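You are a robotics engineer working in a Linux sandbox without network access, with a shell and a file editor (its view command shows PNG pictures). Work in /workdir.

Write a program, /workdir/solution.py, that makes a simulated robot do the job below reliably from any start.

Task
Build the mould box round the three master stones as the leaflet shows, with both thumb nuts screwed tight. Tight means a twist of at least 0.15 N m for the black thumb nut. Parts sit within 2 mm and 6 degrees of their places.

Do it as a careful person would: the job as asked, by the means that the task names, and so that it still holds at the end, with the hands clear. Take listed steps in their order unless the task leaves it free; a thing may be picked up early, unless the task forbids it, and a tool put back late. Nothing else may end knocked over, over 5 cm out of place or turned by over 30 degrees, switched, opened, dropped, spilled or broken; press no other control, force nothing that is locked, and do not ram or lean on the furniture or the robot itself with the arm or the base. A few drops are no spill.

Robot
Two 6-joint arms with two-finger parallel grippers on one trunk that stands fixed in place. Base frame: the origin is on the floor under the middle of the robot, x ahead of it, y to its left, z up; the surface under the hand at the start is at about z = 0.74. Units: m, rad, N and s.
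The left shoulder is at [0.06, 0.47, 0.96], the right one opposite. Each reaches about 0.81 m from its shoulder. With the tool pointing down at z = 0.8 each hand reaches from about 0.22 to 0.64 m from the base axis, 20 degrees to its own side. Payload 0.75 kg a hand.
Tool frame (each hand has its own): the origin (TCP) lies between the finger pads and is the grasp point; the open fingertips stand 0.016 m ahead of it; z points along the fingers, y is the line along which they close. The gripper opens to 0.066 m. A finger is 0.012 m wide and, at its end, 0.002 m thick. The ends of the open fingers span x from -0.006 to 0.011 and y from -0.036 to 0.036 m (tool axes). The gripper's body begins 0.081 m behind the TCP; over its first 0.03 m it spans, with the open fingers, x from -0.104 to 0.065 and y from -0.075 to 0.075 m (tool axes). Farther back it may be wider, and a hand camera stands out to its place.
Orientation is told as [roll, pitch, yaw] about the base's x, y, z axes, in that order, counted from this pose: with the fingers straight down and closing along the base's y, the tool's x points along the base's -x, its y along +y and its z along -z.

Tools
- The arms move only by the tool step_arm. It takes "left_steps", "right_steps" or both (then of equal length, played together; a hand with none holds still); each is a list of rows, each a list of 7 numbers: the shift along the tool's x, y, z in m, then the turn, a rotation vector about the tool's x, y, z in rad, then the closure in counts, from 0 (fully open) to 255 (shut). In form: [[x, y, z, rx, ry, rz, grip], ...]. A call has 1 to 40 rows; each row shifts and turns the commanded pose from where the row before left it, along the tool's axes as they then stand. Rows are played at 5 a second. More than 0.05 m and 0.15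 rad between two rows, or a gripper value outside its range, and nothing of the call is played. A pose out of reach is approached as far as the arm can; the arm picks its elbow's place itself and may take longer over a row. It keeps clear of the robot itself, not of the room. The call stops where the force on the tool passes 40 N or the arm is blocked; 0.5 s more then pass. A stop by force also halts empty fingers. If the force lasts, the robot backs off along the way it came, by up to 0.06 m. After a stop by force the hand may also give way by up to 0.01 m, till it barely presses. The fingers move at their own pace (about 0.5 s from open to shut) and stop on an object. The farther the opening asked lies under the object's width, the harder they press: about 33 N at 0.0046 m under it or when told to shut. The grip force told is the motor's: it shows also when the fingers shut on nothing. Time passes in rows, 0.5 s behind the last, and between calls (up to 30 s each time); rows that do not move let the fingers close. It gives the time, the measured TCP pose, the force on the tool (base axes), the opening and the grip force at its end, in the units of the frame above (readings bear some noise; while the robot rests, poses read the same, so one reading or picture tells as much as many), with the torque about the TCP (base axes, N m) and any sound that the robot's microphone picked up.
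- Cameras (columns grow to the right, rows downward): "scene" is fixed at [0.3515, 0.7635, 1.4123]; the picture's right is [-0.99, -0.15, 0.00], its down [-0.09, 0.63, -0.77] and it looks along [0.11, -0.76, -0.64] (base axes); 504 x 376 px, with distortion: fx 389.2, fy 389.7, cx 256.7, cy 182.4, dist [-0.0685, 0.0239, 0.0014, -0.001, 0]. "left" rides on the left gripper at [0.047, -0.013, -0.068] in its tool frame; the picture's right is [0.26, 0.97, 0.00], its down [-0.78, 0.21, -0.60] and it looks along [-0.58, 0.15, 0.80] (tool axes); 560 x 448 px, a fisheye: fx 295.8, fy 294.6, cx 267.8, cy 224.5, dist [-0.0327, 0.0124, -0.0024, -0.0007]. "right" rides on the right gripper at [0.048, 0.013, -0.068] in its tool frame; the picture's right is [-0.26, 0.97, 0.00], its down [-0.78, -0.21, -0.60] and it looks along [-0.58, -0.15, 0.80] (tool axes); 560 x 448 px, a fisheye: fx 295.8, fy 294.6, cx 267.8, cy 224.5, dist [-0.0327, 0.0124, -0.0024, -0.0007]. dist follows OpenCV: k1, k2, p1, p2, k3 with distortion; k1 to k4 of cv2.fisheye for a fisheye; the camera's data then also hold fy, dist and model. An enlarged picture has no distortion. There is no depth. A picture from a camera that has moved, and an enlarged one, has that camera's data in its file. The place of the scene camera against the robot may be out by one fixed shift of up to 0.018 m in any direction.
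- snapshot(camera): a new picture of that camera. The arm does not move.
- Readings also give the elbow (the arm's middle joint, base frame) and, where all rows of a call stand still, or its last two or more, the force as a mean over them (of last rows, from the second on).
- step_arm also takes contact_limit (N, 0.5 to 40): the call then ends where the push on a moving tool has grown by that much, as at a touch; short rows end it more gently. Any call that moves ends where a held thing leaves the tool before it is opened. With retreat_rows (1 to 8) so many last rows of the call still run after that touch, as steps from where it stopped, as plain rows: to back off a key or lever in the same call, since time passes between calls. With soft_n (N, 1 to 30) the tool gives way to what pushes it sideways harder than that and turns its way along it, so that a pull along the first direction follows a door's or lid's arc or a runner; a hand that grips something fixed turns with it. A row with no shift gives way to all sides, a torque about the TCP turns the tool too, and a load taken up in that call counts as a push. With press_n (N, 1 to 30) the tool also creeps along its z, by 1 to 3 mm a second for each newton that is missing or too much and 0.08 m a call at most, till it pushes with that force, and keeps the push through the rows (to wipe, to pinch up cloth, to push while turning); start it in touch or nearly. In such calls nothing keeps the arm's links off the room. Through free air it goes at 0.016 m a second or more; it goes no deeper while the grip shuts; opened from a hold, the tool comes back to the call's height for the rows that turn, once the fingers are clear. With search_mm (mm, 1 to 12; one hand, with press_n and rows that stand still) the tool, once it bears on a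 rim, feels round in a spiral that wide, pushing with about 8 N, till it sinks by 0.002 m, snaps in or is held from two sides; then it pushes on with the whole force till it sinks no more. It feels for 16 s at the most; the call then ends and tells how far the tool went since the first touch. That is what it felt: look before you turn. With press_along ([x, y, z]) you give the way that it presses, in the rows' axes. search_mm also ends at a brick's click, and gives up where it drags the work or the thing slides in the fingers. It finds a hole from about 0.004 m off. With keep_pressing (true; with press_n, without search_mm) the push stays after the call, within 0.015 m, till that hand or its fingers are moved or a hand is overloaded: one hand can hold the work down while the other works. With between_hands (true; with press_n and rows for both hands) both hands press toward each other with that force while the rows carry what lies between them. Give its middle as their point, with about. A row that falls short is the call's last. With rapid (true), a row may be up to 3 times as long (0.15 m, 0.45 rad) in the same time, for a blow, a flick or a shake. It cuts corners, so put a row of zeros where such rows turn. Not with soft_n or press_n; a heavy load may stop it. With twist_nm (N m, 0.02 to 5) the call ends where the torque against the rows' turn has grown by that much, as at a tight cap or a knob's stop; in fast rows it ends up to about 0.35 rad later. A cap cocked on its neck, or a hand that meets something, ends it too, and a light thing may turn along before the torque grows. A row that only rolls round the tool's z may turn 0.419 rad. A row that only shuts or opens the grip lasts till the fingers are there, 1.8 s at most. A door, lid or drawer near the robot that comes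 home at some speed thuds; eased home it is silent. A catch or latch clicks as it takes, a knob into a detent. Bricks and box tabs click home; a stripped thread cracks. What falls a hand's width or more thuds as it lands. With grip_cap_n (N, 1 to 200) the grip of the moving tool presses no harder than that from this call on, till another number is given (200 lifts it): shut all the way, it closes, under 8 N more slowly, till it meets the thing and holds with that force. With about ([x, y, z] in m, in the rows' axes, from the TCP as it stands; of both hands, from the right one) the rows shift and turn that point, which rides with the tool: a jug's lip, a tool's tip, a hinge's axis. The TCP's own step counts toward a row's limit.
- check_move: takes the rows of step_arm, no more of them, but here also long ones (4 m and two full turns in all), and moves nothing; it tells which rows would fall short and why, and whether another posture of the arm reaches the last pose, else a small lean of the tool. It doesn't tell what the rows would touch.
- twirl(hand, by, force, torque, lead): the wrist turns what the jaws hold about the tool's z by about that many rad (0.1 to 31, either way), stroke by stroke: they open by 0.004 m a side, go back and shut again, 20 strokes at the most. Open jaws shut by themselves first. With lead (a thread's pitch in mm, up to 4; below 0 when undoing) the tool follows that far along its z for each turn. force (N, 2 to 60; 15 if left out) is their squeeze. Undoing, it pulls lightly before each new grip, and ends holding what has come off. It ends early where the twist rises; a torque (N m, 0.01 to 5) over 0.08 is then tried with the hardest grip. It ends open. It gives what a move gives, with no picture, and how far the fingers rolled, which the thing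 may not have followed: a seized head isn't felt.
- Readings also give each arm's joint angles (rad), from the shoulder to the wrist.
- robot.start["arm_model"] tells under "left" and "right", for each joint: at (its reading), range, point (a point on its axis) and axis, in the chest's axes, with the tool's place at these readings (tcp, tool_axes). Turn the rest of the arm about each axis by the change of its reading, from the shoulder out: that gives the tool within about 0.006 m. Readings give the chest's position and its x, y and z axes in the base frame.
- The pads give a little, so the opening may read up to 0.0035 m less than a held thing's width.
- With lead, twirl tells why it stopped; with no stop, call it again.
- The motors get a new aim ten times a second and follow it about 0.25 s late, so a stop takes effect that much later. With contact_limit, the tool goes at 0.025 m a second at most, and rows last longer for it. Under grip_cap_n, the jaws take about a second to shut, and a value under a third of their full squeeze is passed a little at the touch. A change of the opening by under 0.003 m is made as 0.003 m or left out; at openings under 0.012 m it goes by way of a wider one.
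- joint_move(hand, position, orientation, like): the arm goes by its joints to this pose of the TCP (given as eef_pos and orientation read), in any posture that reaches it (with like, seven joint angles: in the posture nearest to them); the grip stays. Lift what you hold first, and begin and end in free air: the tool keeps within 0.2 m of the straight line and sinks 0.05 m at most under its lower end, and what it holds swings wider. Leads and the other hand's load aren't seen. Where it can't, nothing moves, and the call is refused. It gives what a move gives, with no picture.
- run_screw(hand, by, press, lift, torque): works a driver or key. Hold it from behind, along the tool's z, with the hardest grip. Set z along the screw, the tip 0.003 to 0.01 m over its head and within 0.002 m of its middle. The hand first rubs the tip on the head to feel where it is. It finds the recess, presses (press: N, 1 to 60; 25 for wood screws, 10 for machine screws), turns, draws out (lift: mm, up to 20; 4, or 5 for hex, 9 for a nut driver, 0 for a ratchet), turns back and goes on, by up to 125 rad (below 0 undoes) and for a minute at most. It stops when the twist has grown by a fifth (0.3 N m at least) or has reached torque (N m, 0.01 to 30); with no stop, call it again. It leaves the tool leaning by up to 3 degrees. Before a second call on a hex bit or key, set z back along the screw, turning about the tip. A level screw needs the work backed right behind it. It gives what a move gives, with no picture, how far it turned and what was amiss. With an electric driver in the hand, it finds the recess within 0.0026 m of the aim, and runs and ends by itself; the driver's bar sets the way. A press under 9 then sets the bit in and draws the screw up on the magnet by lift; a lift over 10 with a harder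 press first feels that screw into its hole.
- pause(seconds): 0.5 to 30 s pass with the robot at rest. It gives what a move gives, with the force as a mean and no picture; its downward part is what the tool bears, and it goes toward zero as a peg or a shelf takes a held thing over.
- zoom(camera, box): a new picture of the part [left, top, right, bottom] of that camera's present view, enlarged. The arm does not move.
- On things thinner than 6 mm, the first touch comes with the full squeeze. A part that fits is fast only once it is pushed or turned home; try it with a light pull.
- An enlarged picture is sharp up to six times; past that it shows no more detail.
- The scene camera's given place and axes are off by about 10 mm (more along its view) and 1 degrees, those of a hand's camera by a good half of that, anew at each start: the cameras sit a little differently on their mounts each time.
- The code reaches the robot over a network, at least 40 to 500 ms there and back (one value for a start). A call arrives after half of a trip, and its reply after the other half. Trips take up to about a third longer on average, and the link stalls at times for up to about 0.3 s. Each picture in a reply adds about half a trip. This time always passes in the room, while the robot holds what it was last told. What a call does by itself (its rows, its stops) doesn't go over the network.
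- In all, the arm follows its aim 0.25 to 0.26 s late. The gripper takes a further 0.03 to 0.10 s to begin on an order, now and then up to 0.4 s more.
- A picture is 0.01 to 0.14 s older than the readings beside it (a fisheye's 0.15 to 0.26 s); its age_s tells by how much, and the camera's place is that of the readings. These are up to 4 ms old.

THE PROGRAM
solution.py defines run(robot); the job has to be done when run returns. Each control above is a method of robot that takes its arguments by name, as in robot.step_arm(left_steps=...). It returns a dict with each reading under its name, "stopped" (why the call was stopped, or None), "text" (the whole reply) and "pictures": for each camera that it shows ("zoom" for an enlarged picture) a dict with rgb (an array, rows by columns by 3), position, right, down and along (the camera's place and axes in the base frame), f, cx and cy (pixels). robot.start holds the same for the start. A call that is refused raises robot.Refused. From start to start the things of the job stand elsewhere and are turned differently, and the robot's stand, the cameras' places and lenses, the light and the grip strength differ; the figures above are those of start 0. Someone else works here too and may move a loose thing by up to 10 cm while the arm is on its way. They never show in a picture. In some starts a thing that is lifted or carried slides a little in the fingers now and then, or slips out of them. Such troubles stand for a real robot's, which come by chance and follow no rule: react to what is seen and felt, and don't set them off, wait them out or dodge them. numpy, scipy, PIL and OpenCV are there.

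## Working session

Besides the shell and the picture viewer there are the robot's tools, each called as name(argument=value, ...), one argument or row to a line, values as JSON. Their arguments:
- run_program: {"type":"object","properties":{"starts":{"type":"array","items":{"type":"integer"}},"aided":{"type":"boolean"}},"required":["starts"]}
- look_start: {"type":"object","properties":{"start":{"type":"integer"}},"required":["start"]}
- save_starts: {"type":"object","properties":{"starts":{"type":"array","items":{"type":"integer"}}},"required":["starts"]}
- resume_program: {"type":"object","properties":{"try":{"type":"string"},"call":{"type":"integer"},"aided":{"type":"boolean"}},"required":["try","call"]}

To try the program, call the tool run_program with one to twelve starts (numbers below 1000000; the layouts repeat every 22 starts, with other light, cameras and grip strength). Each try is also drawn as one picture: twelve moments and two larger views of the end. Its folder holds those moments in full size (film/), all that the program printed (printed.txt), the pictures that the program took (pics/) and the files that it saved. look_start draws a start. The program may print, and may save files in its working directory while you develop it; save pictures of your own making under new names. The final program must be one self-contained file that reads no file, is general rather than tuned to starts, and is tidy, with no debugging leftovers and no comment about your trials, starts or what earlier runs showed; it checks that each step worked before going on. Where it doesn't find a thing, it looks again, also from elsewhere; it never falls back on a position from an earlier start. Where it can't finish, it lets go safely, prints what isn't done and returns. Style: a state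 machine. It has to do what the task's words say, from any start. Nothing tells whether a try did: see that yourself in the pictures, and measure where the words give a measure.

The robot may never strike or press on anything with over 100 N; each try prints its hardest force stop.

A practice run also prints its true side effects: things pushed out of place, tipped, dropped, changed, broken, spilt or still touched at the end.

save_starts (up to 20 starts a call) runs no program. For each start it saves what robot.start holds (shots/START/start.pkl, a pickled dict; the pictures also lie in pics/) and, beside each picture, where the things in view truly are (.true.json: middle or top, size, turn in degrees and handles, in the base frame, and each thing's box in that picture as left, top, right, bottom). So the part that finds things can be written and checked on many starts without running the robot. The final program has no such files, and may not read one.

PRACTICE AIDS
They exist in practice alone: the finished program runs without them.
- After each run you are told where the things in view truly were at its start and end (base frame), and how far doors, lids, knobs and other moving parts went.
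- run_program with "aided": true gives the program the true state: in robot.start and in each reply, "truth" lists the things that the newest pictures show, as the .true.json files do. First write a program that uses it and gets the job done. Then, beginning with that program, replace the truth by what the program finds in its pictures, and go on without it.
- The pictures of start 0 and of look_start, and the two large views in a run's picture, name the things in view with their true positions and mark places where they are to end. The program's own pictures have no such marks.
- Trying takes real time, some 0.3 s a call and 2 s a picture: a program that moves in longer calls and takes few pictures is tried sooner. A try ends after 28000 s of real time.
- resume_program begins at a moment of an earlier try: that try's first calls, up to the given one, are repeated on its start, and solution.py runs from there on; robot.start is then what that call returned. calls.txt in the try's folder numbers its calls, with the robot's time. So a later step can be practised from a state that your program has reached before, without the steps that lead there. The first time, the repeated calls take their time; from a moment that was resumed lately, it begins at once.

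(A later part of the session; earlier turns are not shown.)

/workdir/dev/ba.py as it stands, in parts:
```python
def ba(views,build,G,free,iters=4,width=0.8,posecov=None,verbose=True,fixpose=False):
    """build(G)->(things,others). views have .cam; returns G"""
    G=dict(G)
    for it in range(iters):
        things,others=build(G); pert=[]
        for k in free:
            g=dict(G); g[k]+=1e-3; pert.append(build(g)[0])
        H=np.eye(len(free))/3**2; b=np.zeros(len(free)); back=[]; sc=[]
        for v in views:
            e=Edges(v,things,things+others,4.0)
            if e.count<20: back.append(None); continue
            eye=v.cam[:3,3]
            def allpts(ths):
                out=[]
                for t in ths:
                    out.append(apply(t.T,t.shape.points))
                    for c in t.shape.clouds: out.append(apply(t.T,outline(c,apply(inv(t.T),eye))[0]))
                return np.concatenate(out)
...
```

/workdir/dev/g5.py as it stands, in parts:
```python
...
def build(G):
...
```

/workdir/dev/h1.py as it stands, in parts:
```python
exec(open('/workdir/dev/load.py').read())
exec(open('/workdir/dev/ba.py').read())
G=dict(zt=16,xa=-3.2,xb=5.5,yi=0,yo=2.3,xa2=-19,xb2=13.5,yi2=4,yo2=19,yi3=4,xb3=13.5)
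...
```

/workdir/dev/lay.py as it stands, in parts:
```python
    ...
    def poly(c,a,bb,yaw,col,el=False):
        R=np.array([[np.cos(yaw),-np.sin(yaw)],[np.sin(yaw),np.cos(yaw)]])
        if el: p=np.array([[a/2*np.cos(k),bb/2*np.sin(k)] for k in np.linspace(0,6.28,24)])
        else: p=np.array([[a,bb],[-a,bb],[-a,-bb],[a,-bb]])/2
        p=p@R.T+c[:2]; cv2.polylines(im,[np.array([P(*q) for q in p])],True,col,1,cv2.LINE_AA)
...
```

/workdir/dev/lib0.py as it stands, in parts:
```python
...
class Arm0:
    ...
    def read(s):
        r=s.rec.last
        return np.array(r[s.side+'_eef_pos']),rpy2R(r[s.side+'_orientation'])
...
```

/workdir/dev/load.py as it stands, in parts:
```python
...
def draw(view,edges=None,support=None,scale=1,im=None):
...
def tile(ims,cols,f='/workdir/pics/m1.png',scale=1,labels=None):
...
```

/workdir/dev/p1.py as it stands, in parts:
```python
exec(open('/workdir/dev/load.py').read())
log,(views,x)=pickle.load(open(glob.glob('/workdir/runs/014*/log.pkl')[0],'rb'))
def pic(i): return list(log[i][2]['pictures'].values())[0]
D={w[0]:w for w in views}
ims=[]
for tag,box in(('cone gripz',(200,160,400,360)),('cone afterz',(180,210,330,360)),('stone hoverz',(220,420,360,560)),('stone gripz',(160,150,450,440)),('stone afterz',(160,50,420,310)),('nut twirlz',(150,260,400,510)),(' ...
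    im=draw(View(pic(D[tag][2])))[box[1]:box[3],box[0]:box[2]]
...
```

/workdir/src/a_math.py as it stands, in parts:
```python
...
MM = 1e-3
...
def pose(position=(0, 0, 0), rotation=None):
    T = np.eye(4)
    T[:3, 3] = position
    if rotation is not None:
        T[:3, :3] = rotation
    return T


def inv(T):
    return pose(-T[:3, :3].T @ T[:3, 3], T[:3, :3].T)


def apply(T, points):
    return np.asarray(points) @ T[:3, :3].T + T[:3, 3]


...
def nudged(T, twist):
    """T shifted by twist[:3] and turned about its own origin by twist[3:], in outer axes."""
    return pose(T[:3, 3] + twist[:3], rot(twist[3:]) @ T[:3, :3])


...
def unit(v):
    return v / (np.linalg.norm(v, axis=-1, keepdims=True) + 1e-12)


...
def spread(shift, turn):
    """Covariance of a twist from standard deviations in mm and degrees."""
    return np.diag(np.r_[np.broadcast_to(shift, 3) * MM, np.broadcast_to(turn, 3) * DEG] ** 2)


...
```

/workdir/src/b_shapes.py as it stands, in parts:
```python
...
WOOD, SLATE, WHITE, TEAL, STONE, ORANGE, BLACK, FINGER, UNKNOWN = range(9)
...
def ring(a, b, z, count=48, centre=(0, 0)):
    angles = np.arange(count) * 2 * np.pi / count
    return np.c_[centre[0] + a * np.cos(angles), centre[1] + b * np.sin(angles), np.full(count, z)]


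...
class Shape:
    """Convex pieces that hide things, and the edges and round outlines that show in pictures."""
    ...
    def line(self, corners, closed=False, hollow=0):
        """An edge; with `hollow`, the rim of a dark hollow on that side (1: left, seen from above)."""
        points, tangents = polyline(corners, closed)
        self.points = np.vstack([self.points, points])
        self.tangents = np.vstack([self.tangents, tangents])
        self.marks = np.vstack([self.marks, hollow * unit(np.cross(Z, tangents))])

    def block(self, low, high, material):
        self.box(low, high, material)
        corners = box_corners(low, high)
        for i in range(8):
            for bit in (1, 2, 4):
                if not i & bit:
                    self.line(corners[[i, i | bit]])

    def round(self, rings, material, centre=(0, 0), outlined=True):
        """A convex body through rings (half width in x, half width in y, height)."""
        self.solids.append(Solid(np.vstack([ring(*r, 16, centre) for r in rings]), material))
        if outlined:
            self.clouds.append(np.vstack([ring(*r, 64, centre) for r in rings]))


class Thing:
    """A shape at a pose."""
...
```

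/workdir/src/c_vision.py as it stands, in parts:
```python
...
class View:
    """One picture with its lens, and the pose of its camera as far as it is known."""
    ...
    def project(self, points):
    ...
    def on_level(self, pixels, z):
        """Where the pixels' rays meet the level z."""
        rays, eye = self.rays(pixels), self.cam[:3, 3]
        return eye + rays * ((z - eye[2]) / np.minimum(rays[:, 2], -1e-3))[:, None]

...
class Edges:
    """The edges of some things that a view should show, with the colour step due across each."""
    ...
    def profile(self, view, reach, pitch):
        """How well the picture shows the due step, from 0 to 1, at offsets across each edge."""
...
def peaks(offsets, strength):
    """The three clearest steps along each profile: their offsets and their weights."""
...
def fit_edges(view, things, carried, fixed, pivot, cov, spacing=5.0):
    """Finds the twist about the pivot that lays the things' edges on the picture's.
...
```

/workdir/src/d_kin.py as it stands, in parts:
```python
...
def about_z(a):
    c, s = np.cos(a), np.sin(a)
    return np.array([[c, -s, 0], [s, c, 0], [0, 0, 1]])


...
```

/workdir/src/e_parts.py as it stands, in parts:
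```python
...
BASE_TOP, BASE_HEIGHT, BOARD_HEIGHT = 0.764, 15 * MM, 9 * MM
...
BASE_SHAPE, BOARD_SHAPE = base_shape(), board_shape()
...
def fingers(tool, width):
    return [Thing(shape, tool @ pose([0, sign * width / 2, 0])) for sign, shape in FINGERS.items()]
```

View /workdir/pics/m1.png

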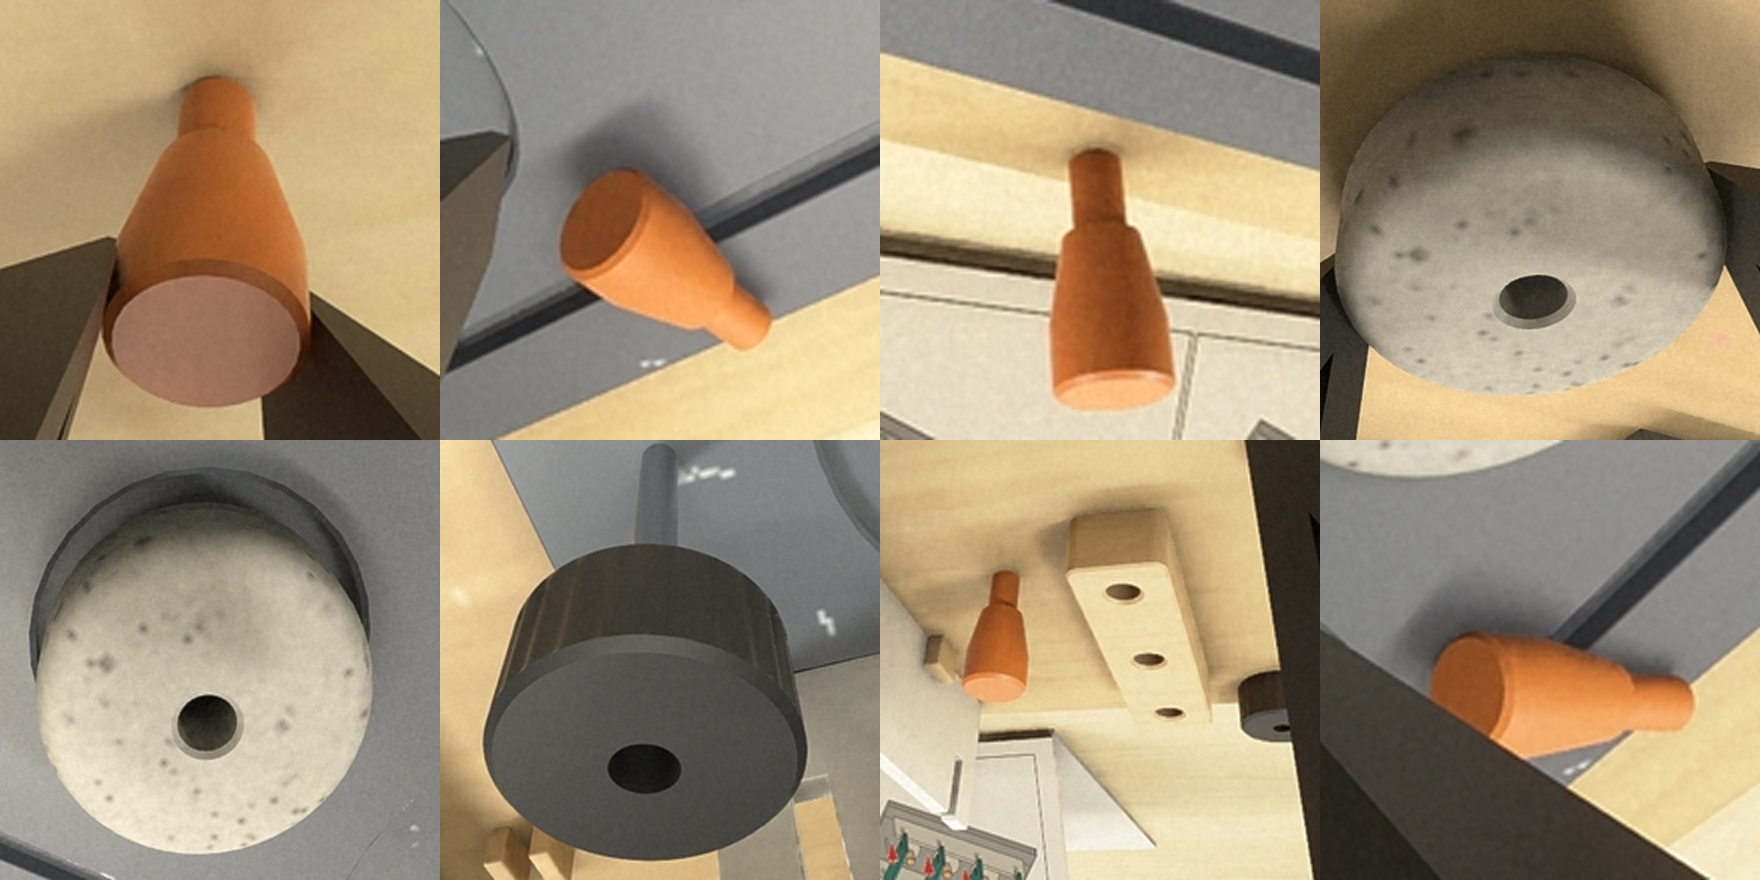

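```bash
cd /workdir; cat > dev/p2.py <<'E'
exec(open('/workdir/dev/load.py').read()); exec(open('/workdir/dev/ba.py').read())
log,(views,x)=pickle.load(open(glob.glob('/workdir/runs/014*/log.pkl')[0],'rb'))
def pic(i): return list(log[i][2]['pictures'].values())[0]
D={w[0]:w for w in views}
B=pose([x[0],x[1],BASE_TOP],about_z(x[2]))
def W(x,y,z): return apply(B,[x-.463,y-.009,z-.764])
def cone(G):
    s=Shape()
    s.round([(r*MM,r*MM,z*MM) for r,z in((G['rs']-G['c0'],-19),(G['rs'],-19+G['c0']),(G['rs'],G['z1']+1))],ORANGE)
    s.round([(r*MM,r*MM,z*MM) for r,z in((G['r1'],G['z1']),(9.5,G['z2']),(9.5,19-G['c']),(9.5-G['c'],19))],ORANGE)
    return [Thing(s,pose())],[]
def stone(G):
    s=Shape()
    s.round([(r*MM,r*MM,z*MM) for r,z in((27-G['i0'],-9),(27,-7),(27,1),(27-G['i1'],4),(27-G['i2'],6.5),(27-G['i3'],8.3),(27-G['i4'],9))],STONE)
    s.line(ring(G['h']*MM,G['h']*MM,(9-G['hz'])*MM,32),closed=True,hollow=1)
    return [Thing(s,pose())],[]
def nut(G):
    s=Shape()
    s.round([(r*MM,r*MM,z*MM) for r,z in((15-G['c0'],-8),(15,-8+G['c0']),(15,8-G['c']),(15-G['c'],8))],BLACK)
    s.line(ring(G['h']*MM,G['h']*MM,8*MM,32),closed=True,hollow=1)
    return [Thing(s,pose())],[]
def go(build,G,free,items):
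    V=[]
    for tag,p,ground in items:
        w=D[tag]; v=View(pic(w[2]),w[3]); T=pose(p)
        fixed=fingers(w[4],w[5])+[Thing(BASE_SHAPE,B),Thing(BOARD_SHAPE,B)]
        f=fit_edges(v,[Thing(build(G)[0][0].shape,T)],[],fixed,p,spread(3,1),3.0)
        T=nudged(T,f.twist); print(tag,f.count,round(f.score,2),(f.twist*1e3).round(1))
        v.cam=inv(T)@v.cam; v.prior=(v.cam.copy(),spread(5,1.)); v.fixed=[Thing(t.shape,inv(T)@t.T) for t in fixed]; V.append(v)
    G=ba(V,build,G,free,iters=7,width=1.0,verbose=False)
    return [draw(v,v.edges,v.support) for v in V]
src=open('/workdir/dev/ba.py').read().replace('things+others,4.0','things+others+v.fixed,3.0'); exec(src)
ims=go(cone,dict(rs=4,c0=.5,z1=-7,r1=6,z2=8,c=1),['rs','z1','r1','z2','c'],[('cone overz',W(.331,.366,.768),0),('cone gripz',W(.331,.366,.768),0),('stone hoverz',W(.581,.096,.768),0),('stone afterz',W(.581,.096,.768),0),('nut hoverz',W(.581,.096,.768),0),('cone gripz',W(.486,.303,.768),0)])
ims+=go(stone,dict(i0=1,i1=.3,i2=1.3,i3=3.5,i4=7,h=4.5,hz=.5),['i0','i1','i2','i3','h','hz'],[('stone overz',W(.337,-.215,.758),0),('stone gripz',W(.337,-.215,.758),0),('stone afterz',W(.463,.009,.768),0),('wall afterz',W(.463,.009,.768),0),('wall hoverz',W(.463,.009,.768),0),('cone afterz',W(.463,.009,.768),0)])
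ims+=go(nut,dict(c0=1,c=1,h=3.3),['c0','c','h'],[('nut overz',W(.431,.404,.757),0),('nut gripz',W(.431,.404,.757),0),('nut twirlz',W(.463,.1435,.823),0)])
tile(ims,5,scale=.7)
E
python3 dev/p2.py
```

```text
cone overz 93 0.76 [ 0.  -0.1  1.1  6.5 21.3  0. ]
cone gripz 122 0.54 [ 0.6 -0.1  1.1  0.5 26.6 -0.1]
stone hoverz 71 0.72 [-0.3  1.1  2.  -3.5  1.8  0. ]
stone afterz 63 0.76 [ 0.4  0.9  1.3 -3.3  2.1 -0.3]
nut hoverz 61 0.68 [-1.2  0.4  1.6  1.3  8.6  0.1]
cone gripz 67 0.74 [ 0.4 -1.7  0.7 -0.5  3.2  0.1]
{'rs': 4.0, 'z1': -7.0, 'r1': 6.0, 'z2': 8.0, 'c': 1.0}
sd [3. 3. 3. 3. 3.]Traceback (most recent call last):
  File "/workdir/dev/p2.py", line 33, in <module>
    ims=go(cone,dict(rs=4,c0=.5,z1=-7,r1=6,z2=8,c=1),['rs','z1','r1','z2','c'],[('cone overz',W(.331,.366,.768),0),('cone gripz',W(.331,.366,.768),0),('stone hoverz',W(.581,.096,.768),0),('stone afterz',W(.581,.096,.768),0),('nut hoverz',W(.581,.096,.768),0),('cone gripz',W(.486,.303,.768),0)])
  File "/workdir/dev/p2.py", line 31, in go
    return [draw(v,v.edges,v.support) for v in V]
                   ^^^^^^^
AttributeError: 'View' object has no attribute 'edges'
```

View /workdir/pics/m1.png

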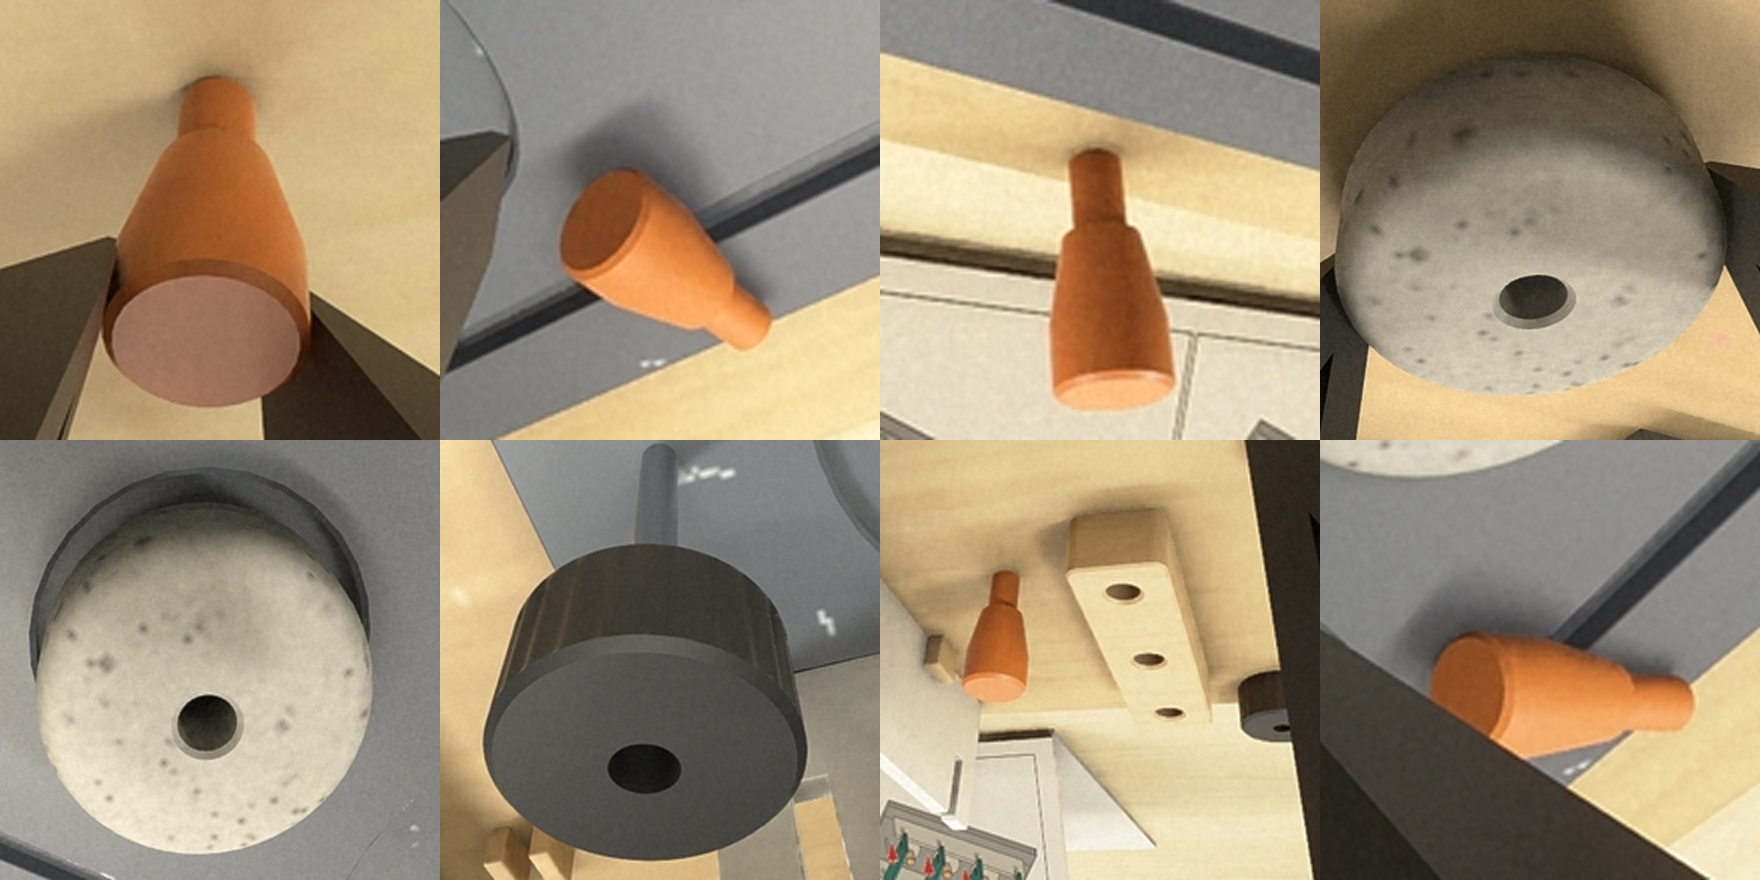

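```bash
cd /workdir; sed -i 's/Thing(s,pose())/Thing(s,O)/; s/v.cam=inv(T)@v.cam/v.cam=O@inv(T)@v.cam/; s/Thing(t.shape,inv(T)@t.T)/Thing(t.shape,O@inv(T)@t.T)/; s/^def cone(G)/O=pose([0,0,.77])\ndef cone(G)/' dev/p2.py; python3 dev/p2.py
```

```text
cone overz 93 0.76 [ 0.  -0.1  1.1  6.5 21.3  0. ]
cone gripz 122 0.54 [ 0.6 -0.1  1.1  0.5 26.6 -0.1]
stone hoverz 71 0.72 [-0.3  1.1  2.  -3.5  1.8  0. ]
stone afterz 63 0.76 [ 0.4  0.9  1.3 -3.3  2.1 -0.3]
nut hoverz 61 0.68 [-1.2  0.4  1.6  1.3  8.6  0.1]
cone gripz 67 0.74 [ 0.4 -1.7  0.7 -0.5  3.2  0.1]
{'rs': 4.35, 'z1': -7.0, 'r1': 5.91, 'z2': 8.45, 'c': 0.75}
sd [0.059 3.    0.074 0.316 0.25 ]
stone overz 156 0.49 [ -2.5   0.1   3.5  17.1 -21.8   1. ]
stone gripz 142 0.46 [ -2.6  -0.1   3.1  16.9 -29.1  -0.3]
stone afterz 154 0.45 [  0.8   1.2   6.7  16.1 -22.7   0.2]
wall afterz 165 0.48 [-1.7 -0.1  3.4  2.6  5.8 -0. ]
wall hoverz 105 0.71 [ -3.4   1.3   3.5 -23.1 -26.1   0.9]
cone afterz 159 0.55 [ -2.1   0.7   4.1 -11.8 -18.8   0.2]
{'i0': 1.28, 'i1': -0.03, 'i2': 1.03, 'i3': 4.02, 'h': 4.7, 'hz': 1.96}
sd [3.    0.078 0.124 3.    0.031 0.179]
nut overz 100 0.76 [-0.6  0.8  0.  -1.7  4.   0.1]
nut gripz 106 0.62 [-0.7  0.1 -0.1 -3.1  5.2 -0.1]
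nut twirlz 103 0.83 [-0.8 -2.4  0.6 -0.5  1.1 -1. ]
{'c0': 0.66, 'c': 1.01, 'h': 3.36}
sd [0.203 0.105 0.028]
```

View /workdir/pics/m1.png

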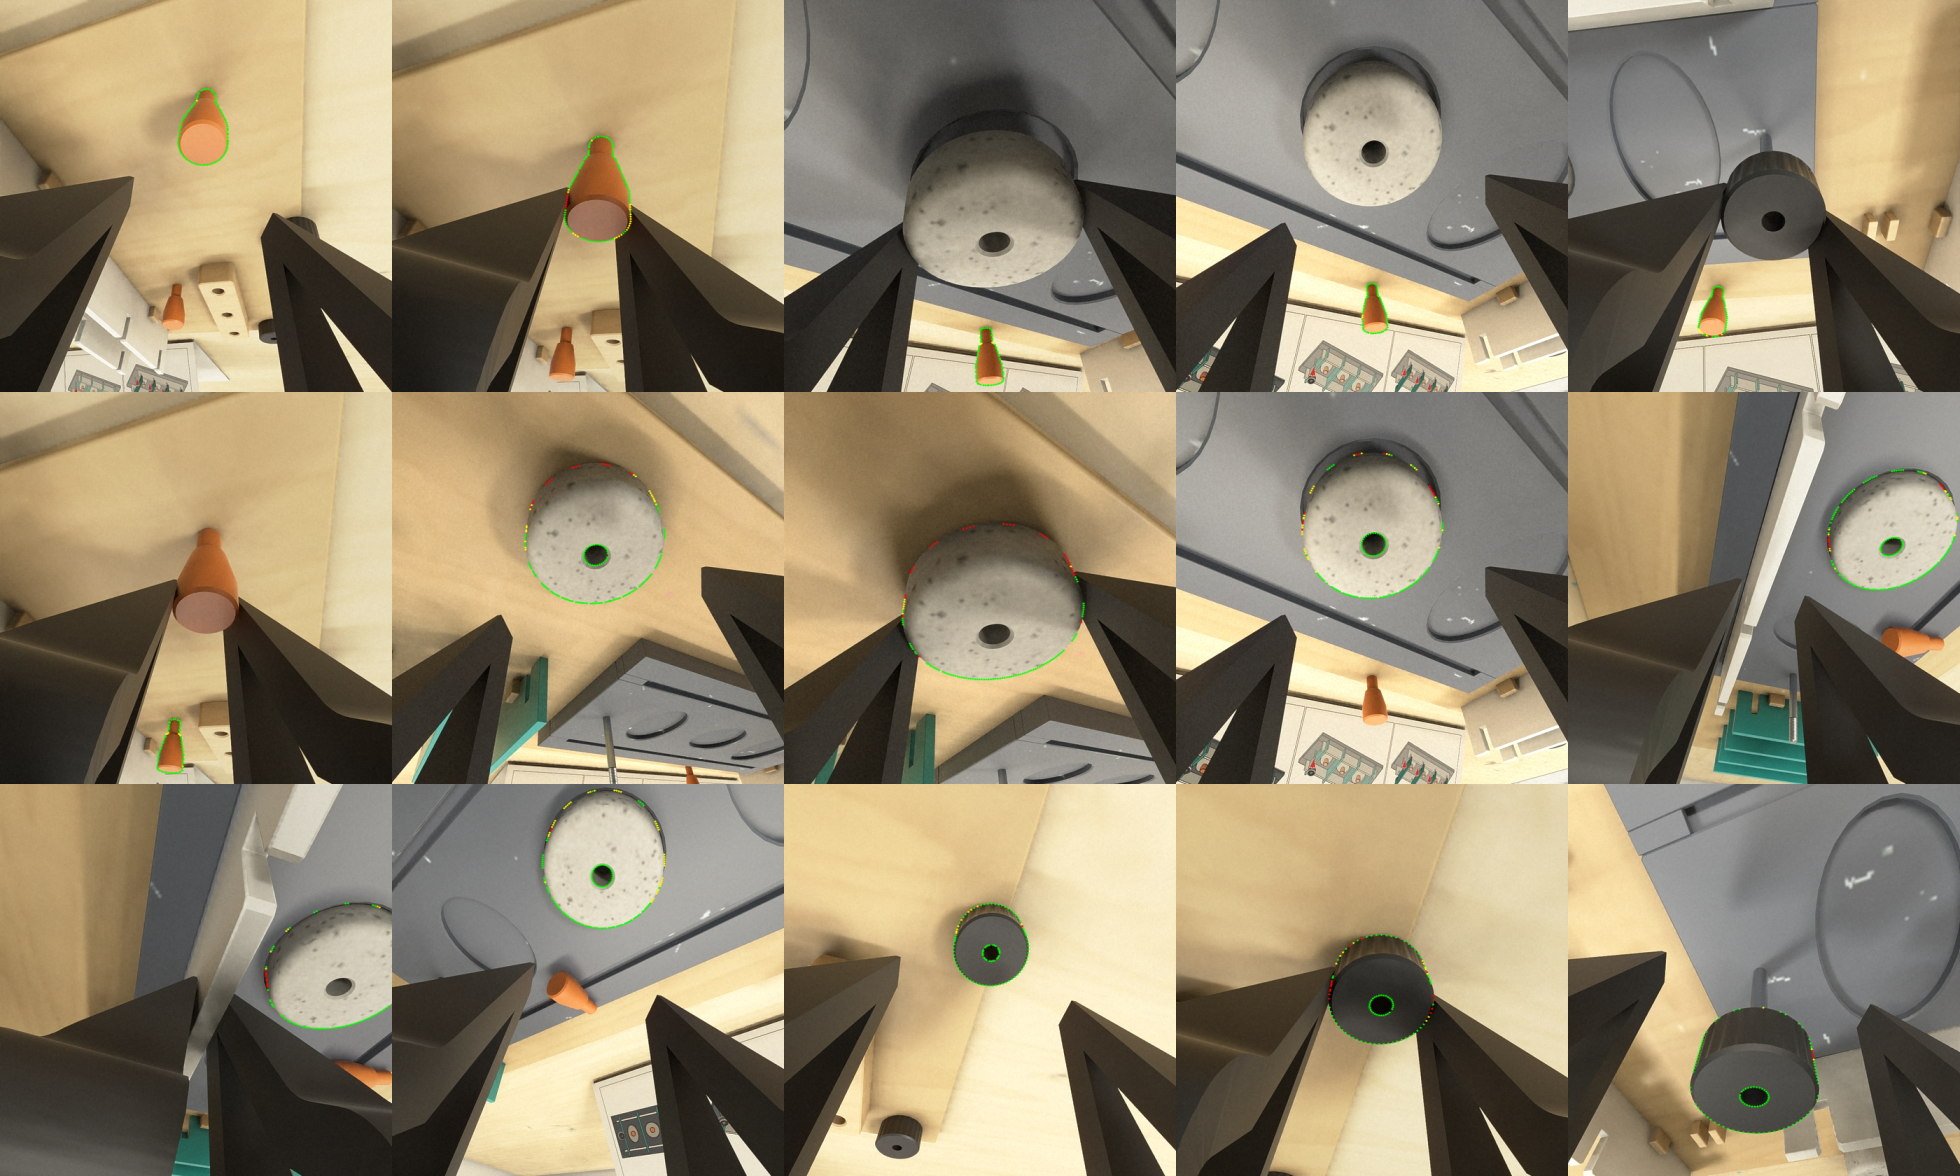

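```bash
cd /workdir; cat > dev/p3.py <<'E'
exec(open('/workdir/dev/load.py').read())
from scipy.optimize import least_squares
log,(views,x)=pickle.load(open(glob.glob('/workdir/runs/014*/log.pkl')[0],'rb'))
def pic(i): return list(log[i][2]['pictures'].values())[0]
D={w[0]:w for w in views}
B=pose([x[0],x[1],BASE_TOP],about_z(x[2]))
def W(x,y,z): return apply(B,[x-.463,y-.009,z-.764])
def cone(G):
    s=Shape()
    s.round([(r*MM,r*MM,z*MM) for r,z in((G['rs']-G['c0'],-19),(G['rs'],-19+G['c0']),(G['rs'],G['z1']+1))],ORANGE)
    s.round([(r*MM,r*MM,z*MM) for r,z in((G['r1'],G['z1']),(G['R'],G['z2']),(G['R'],19-G['c']),(G['R']-G['c'],19))],ORANGE)
    return s
def stone(G):
    s=Shape(); R=G['R']
    s.round([(r*MM,r*MM,z*MM) for r,z in[(R-G['i0'],-9),(R,-7)]+[(R-G['a']*(1-np.cos(t)),9-G['b']*(1-np.sin(t))) for t in np.linspace(0,np.pi/2,6)]],STONE)
    s.line(ring(G['h']*MM,G['h']*MM,(9-G['hz'])*MM,64),closed=True,hollow=1)
    return s
def curves(shape,T,v):
    e=apply(inv(T),v.cam[:3,3]); out=[]
    for c in shape.clouds:
        p=v.project(apply(T,c)); out.append(p[cv2.convexHull(p.astype(np.float32),returnPoints=False).ravel()])
    if len(shape.points): 
        p=v.project(apply(T,shape.points)); out.append(p[cv2.convexHull(p.astype(np.float32),returnPoints=False).ravel()])
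    return out
def sd(poly,pts):
    d=unit(np.roll(poly,-1,0)-poly); n=d[:,::-1]*[1,-1]
    return np.einsum('pkc,kc->pk',pts[:,None]-poly[None],n).max(1)
def go(build,G,free,items,prior):
    V=[]
    for tag,p,relocate in items:
        w=D[tag]; v=View(pic(w[2]),w[3]); T=pose(p)
        fg=fingers(w[4],w[5])
        if relocate:
            w0=D[tag[:-1]]; v0=View(pic(w0[2]),w0[3])
            f=fit_edges(v0,[Thing(BASE_SHAPE,B)],[Thing(build(G),T)],fg,v.cam[:3,3],spread(2,.4),3.0); eye=v.cam[:3,3].copy()
            v.cam=inv(nudged(pose(eye),f.twist)@pose(-eye))@v.cam; print('  base',f.count,round(f.score,2),(f.twist*1e3).round(1))
        v.fixed=fg+[Thing(BASE_SHAPE,B),Thing(BOARD_SHAPE,B)]
        f=fit_edges(v,[Thing(build(G),T)],[],v.fixed,p,spread(3,1),3.0)
        v.T0=T; v.tw=f.twist; v.rel=relocate; V.append(v)
    for it in range(4):
        s=build(G)
        for v in V:
            T=nudged(v.T0,v.tw); e=Edges(v,[Thing(s,T)],[Thing(s,T)]+v.fixed,3.)
            place,weight=peaks(*e.profile(v,6,.5)); pull=weight*np.exp(-.5*(place/2.5)**2); k=pull.argmax(1); i=np.arange(len(k))
            ok=pull[i,k]>.2; v.pts=(e.pixels+e.normal*place[i,k][:,None])[ok]; v.e=e; v.sup=(pull*np.exp(-.5*(place/.8)**2)).max(1)
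            v.own=np.abs([sd(c,e.pixels[ok]) for c in curves(s,T,v)]).argmin(0)
        def res(z):
            g=dict(G,**dict(zip(free,z))); s=build(g); out=[(z[:len(free)]-[G[k] for k in free])/3]
            for j,v in enumerate(V):
                tw=z[len(free)+6*j:][:6]*1e-3; C=curves(s,nudged(v.T0,tw),v)
                out+= [sd(c,v.pts[v.own==k])*.5 for k,c in enumerate(C)]+[tw*1e3/np.array([1,1,.4 if v.rel else 1,4,4,1])*prior]
            return np.concatenate(out)
        r=least_squares(res,np.r_[[G[k] for k in free],np.concatenate([v.tw*1e3 for v in V])],loss='soft_l1',diff_step=None,max_nfev=15)
        G=dict(G,**dict(zip(free,r.x)))
        for j,v in enumerate(V): v.tw=r.x[len(free)+6*j:][:6]*1e-3
    print({k:round(float(G[k]),2) for k in free},r.cost,len(r.fun)); print(np.sqrt(np.diag(np.linalg.inv(r.jac.T@r.jac)))[:len(free)]); print(np.array([v.tw*1e3 for v in V]).round(1))
    return [draw(v,v.e,v.sup) for v in V]
ims=go(cone,dict(rs=4.3,c0=.5,z1=-7,r1=6,z2=8,c=1,R=9.5),['rs','z1','r1','z2','c','R','c0'],[('cone overz',W(.331,.366,.768),0),('cone gripz',W(.331,.366,.768),0),('stone hoverz',W(.581,.096,.768),0),('stone afterz',W(.581,.096,.768),1),('nut hoverz',W(.581,.096,.768),0),('cone gripz',W(.486,.303,.768),0)],1)[:0]
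ims+=go(stone,dict(i0=1,a=5,b=5,R=27,h=4.5,hz=.5),['i0','a','b','R','h','hz'],[('stone overz',W(.337,-.215,.758),0),('stone gripz',W(.337,-.215,.758),0),('stone afterz',W(.463,.009,.768),1),('wall afterz',W(.463,.009,.768),1),('wall hoverz',W(.463,.009,.768),0),('cone afterz',W(.463,.009,.768),1)],1)
tile(ims,3,scale=.9)
E
python3 dev/p3.py
```

```text
  base 921 0.65 [-1.2 -0.4  0.8 -1.3  0.9 -0.8]
{'rs': 4.34, 'z1': -5.1, 'r1': 6.27, 'z2': 8.21, 'c': -0.34, 'R': 9.19, 'c0': 0.79} 14.407581469152456 519
[0.098 0.515 0.193 0.821 0.178 0.144 0.391]
[[-0.  -0.1  0.4 -0.2  0.2 -0. ]
 [ 0.5 -0.1  0.4 -7.2  1.1  0. ]
 [-0.3  1.1  1.4 -0.1 -0.2  0. ]
 [ 1.   1.   0.3 -0.  -0.2 -0. ]
 [-0.4  0.2  0.2 -0.1  0.4 -0. ]
 [ 0.  -1.5  0.2 -0.1 -0.   0. ]]
  base 859 0.69 [-1.2 -0.4  0.8 -1.1  0.7 -0.6]
  base 651 0.65 [-1.5 -0.3 -0.1 -1.3 -5.  -4.9]
  base 783 0.62 [-0.8 -0.5  0.2  2.8  0.9  1.2]
{'i0': 1.13, 'a': 2.78, 'b': 5.41, 'R': 27.42, 'h': 4.75, 'hz': 0.25} 42.60258854324997 838
[3.002 0.408 0.637 0.114 0.047 0.227]
[[-0.9  1.4 -0.2  0.1 -0.6  0. ]
 [-0.5  1.6  0.3 -1.  -1.8  0. ]
 [ 2.9  2.6  2.9  0.9 -3.5  0. ]
 [ 0.1  0.1 -0.1  0.7  0.7 -0. ]
 [-1.4 -0.6  0.   0.5  0.   0. ]
 [-0.1 -0.1 -0.1  0.3  0.3  0. ]]
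```

View /workdir/pics/m1.png

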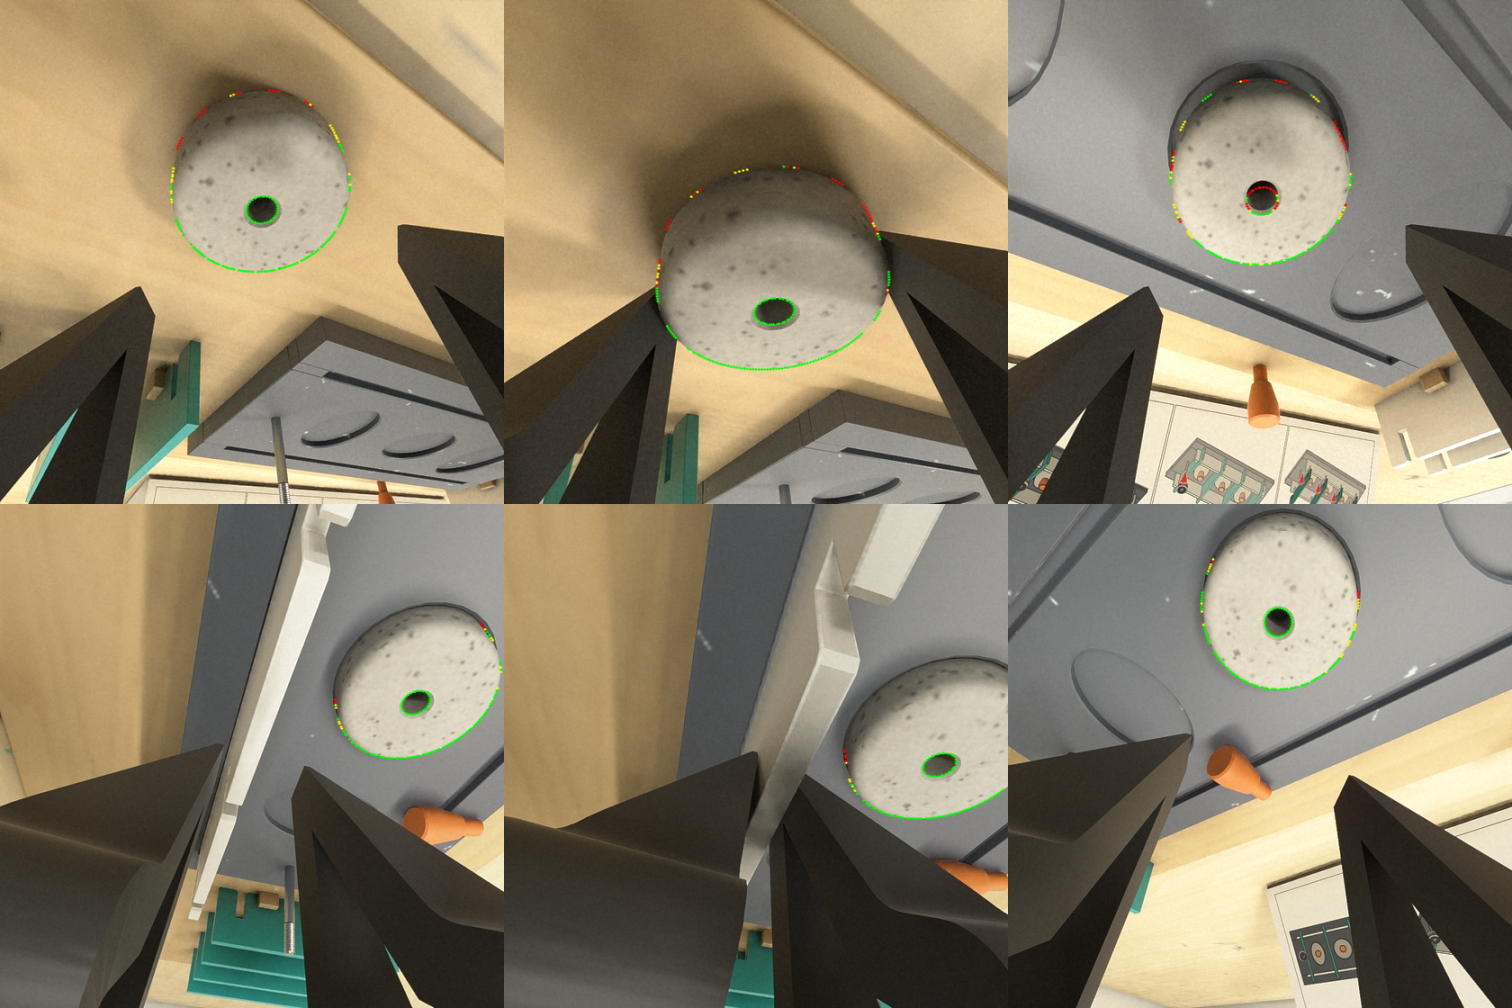

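```bash
cd /workdir; cat > dev/p4.py <<'E'
exec(open('/workdir/dev/load.py').read()); exec(open('/workdir/dev/ba.py').read())
log,(views,x)=pickle.load(open(glob.glob('/workdir/runs/014*/log.pkl')[0],'rb'))
def pic(i): return list(log[i][2]['pictures'].values())[0]
D={w[0]:w for w in views}
B=pose([x[0],x[1],BASE_TOP],about_z(x[2]))
w=D['cone overz']; v=View(pic(w[2]),w[3])
pts=np.array([[1122-880,591-440],[1147-880,659-440],[1168-880,712-440],[1066-880,568-440],[1168-880,562-440],[1212-880,722-440],[1133-880,724-440]])/2+[190,340]
print((apply(inv(B),v.on_level(pts,.768))*1e3).round(1))
def build(G):
    s=Shape(); x,y,a,b,h=[G[k]*MM for k in 'xyabh']
    s.block([x-a,y-b,-.015],[x+a,y+b,h],WOOD)
    for k in(-1,0,1): s.line(ring(G['r']*MM,G['r']*MM,h,32,(x+k*G['p']*MM,y)),closed=True,hollow=1)
    return [Thing(s,B),Thing(BOARD_SHAPE,B)],[]
P=apply(inv(B),v.on_level(pts,.768))*1e3
G=dict(x=P[1,0],y=P[1,1],a=55,b=12,h=4,r=5,p=(P[2,0]-P[0,0])/2)
V=[]
for t in('cone overz','cone over','cone grip','cone gripz','wall over','wall grip','nut over','nut overz'):
    w=D[t]; v=View(pic(w[2]),w[3]); v.blind|=v.rgb.mean(2)<50; v.prior=(v.cam.copy(),spread(.3,.1)); V.append(v)
G=ba(V,build,G,list('xyabrp'),iters=7,width=1.,verbose=False)
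tile([draw(v,v.edges,v.support) for v in V],4,scale=.8)
E
python3 dev/p4.py
```

```text
[[  7.9 334.7   4. ]
 [ 50.2 334.3   4. ]
 [ 92.2 334.5   4. ]
 [ -6.2 322.1   4. ]
 [ -4.8 349.6   4. ]
 [102.7 348.8   4. ]
 [101.7 320.1   4. ]]
{'x': 48.61, 'y': 334.78, 'a': 54.67, 'b': 13.54, 'r': 4.24, 'p': 41.42}
sd [0.33  0.185 0.257 0.113 0.127 0.26 ]
```

View /workdir/pics/m1.png

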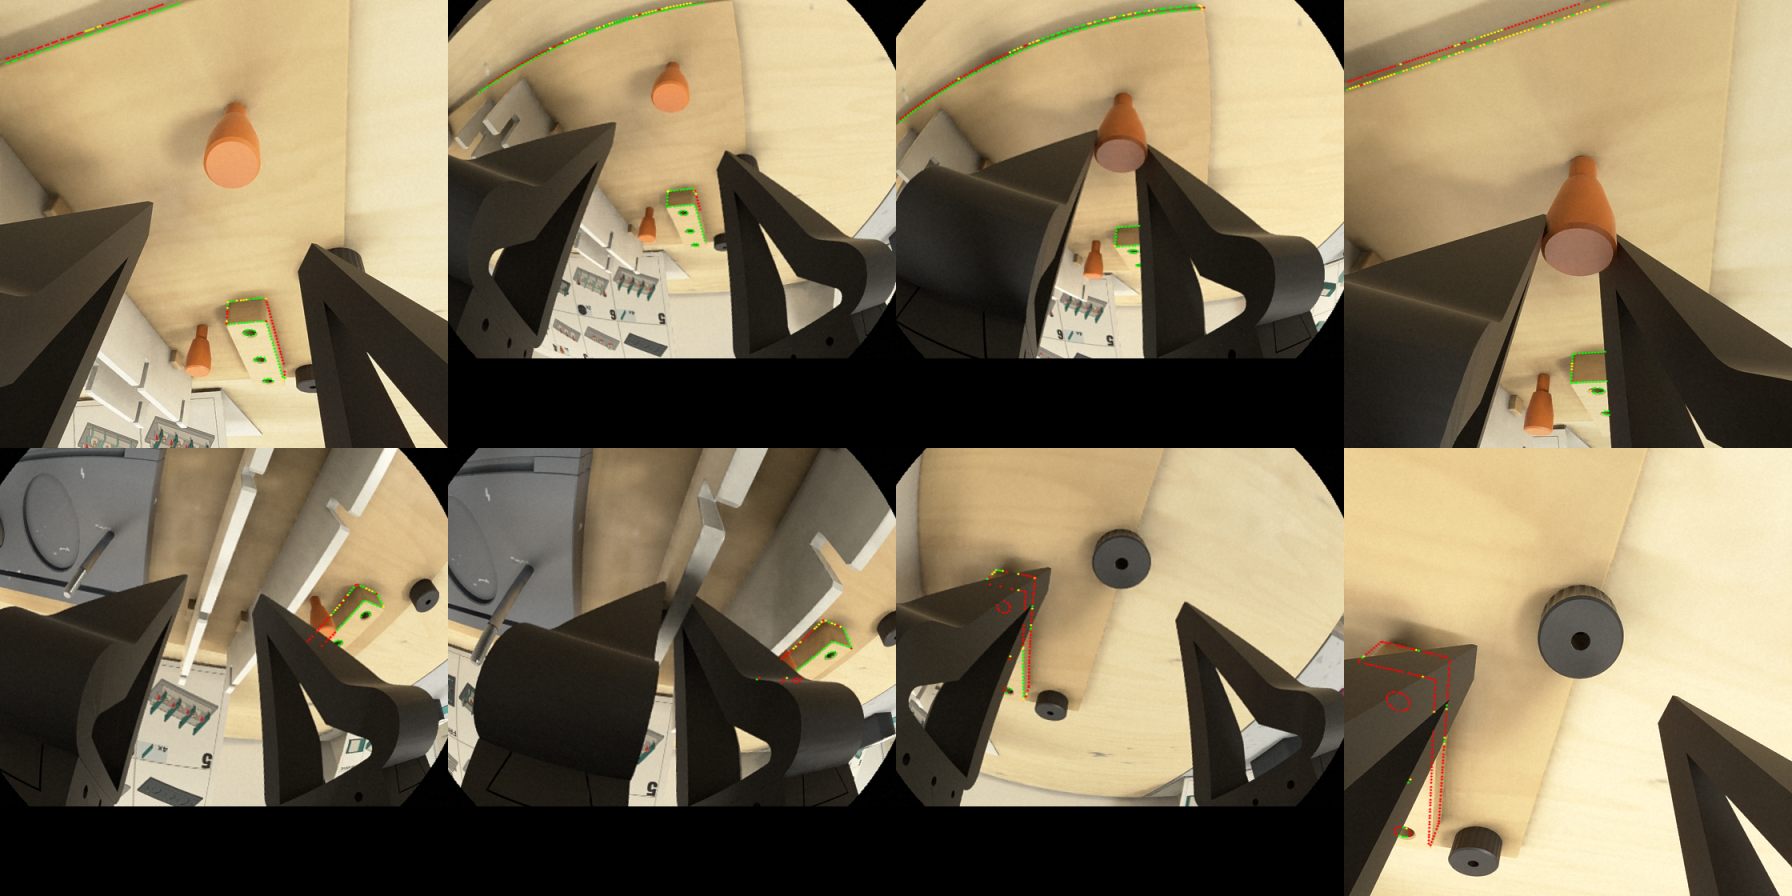

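```bash
cd /workdir; cat > dev/v1.py <<'E'
exec(open('/workdir/dev/load.py').read())
S=pickle.load(open('/workdir/dev/s1.pkl','rb'))
ims=[];lab=[]
for s,side,cam,tool,b in S[1::2][:30]:
    st=pickle.load(open(f'/workdir/shots/{s}/start.pkl','rb'))
    ims.append(np.asarray(st['pictures'][side]['rgb'])[:330]); lab.append(f'{s}{side[0]}')
tile(ims,5,scale=.7,labels=lab)
E
python3 dev/v1.py
```

```text
(no output)
```

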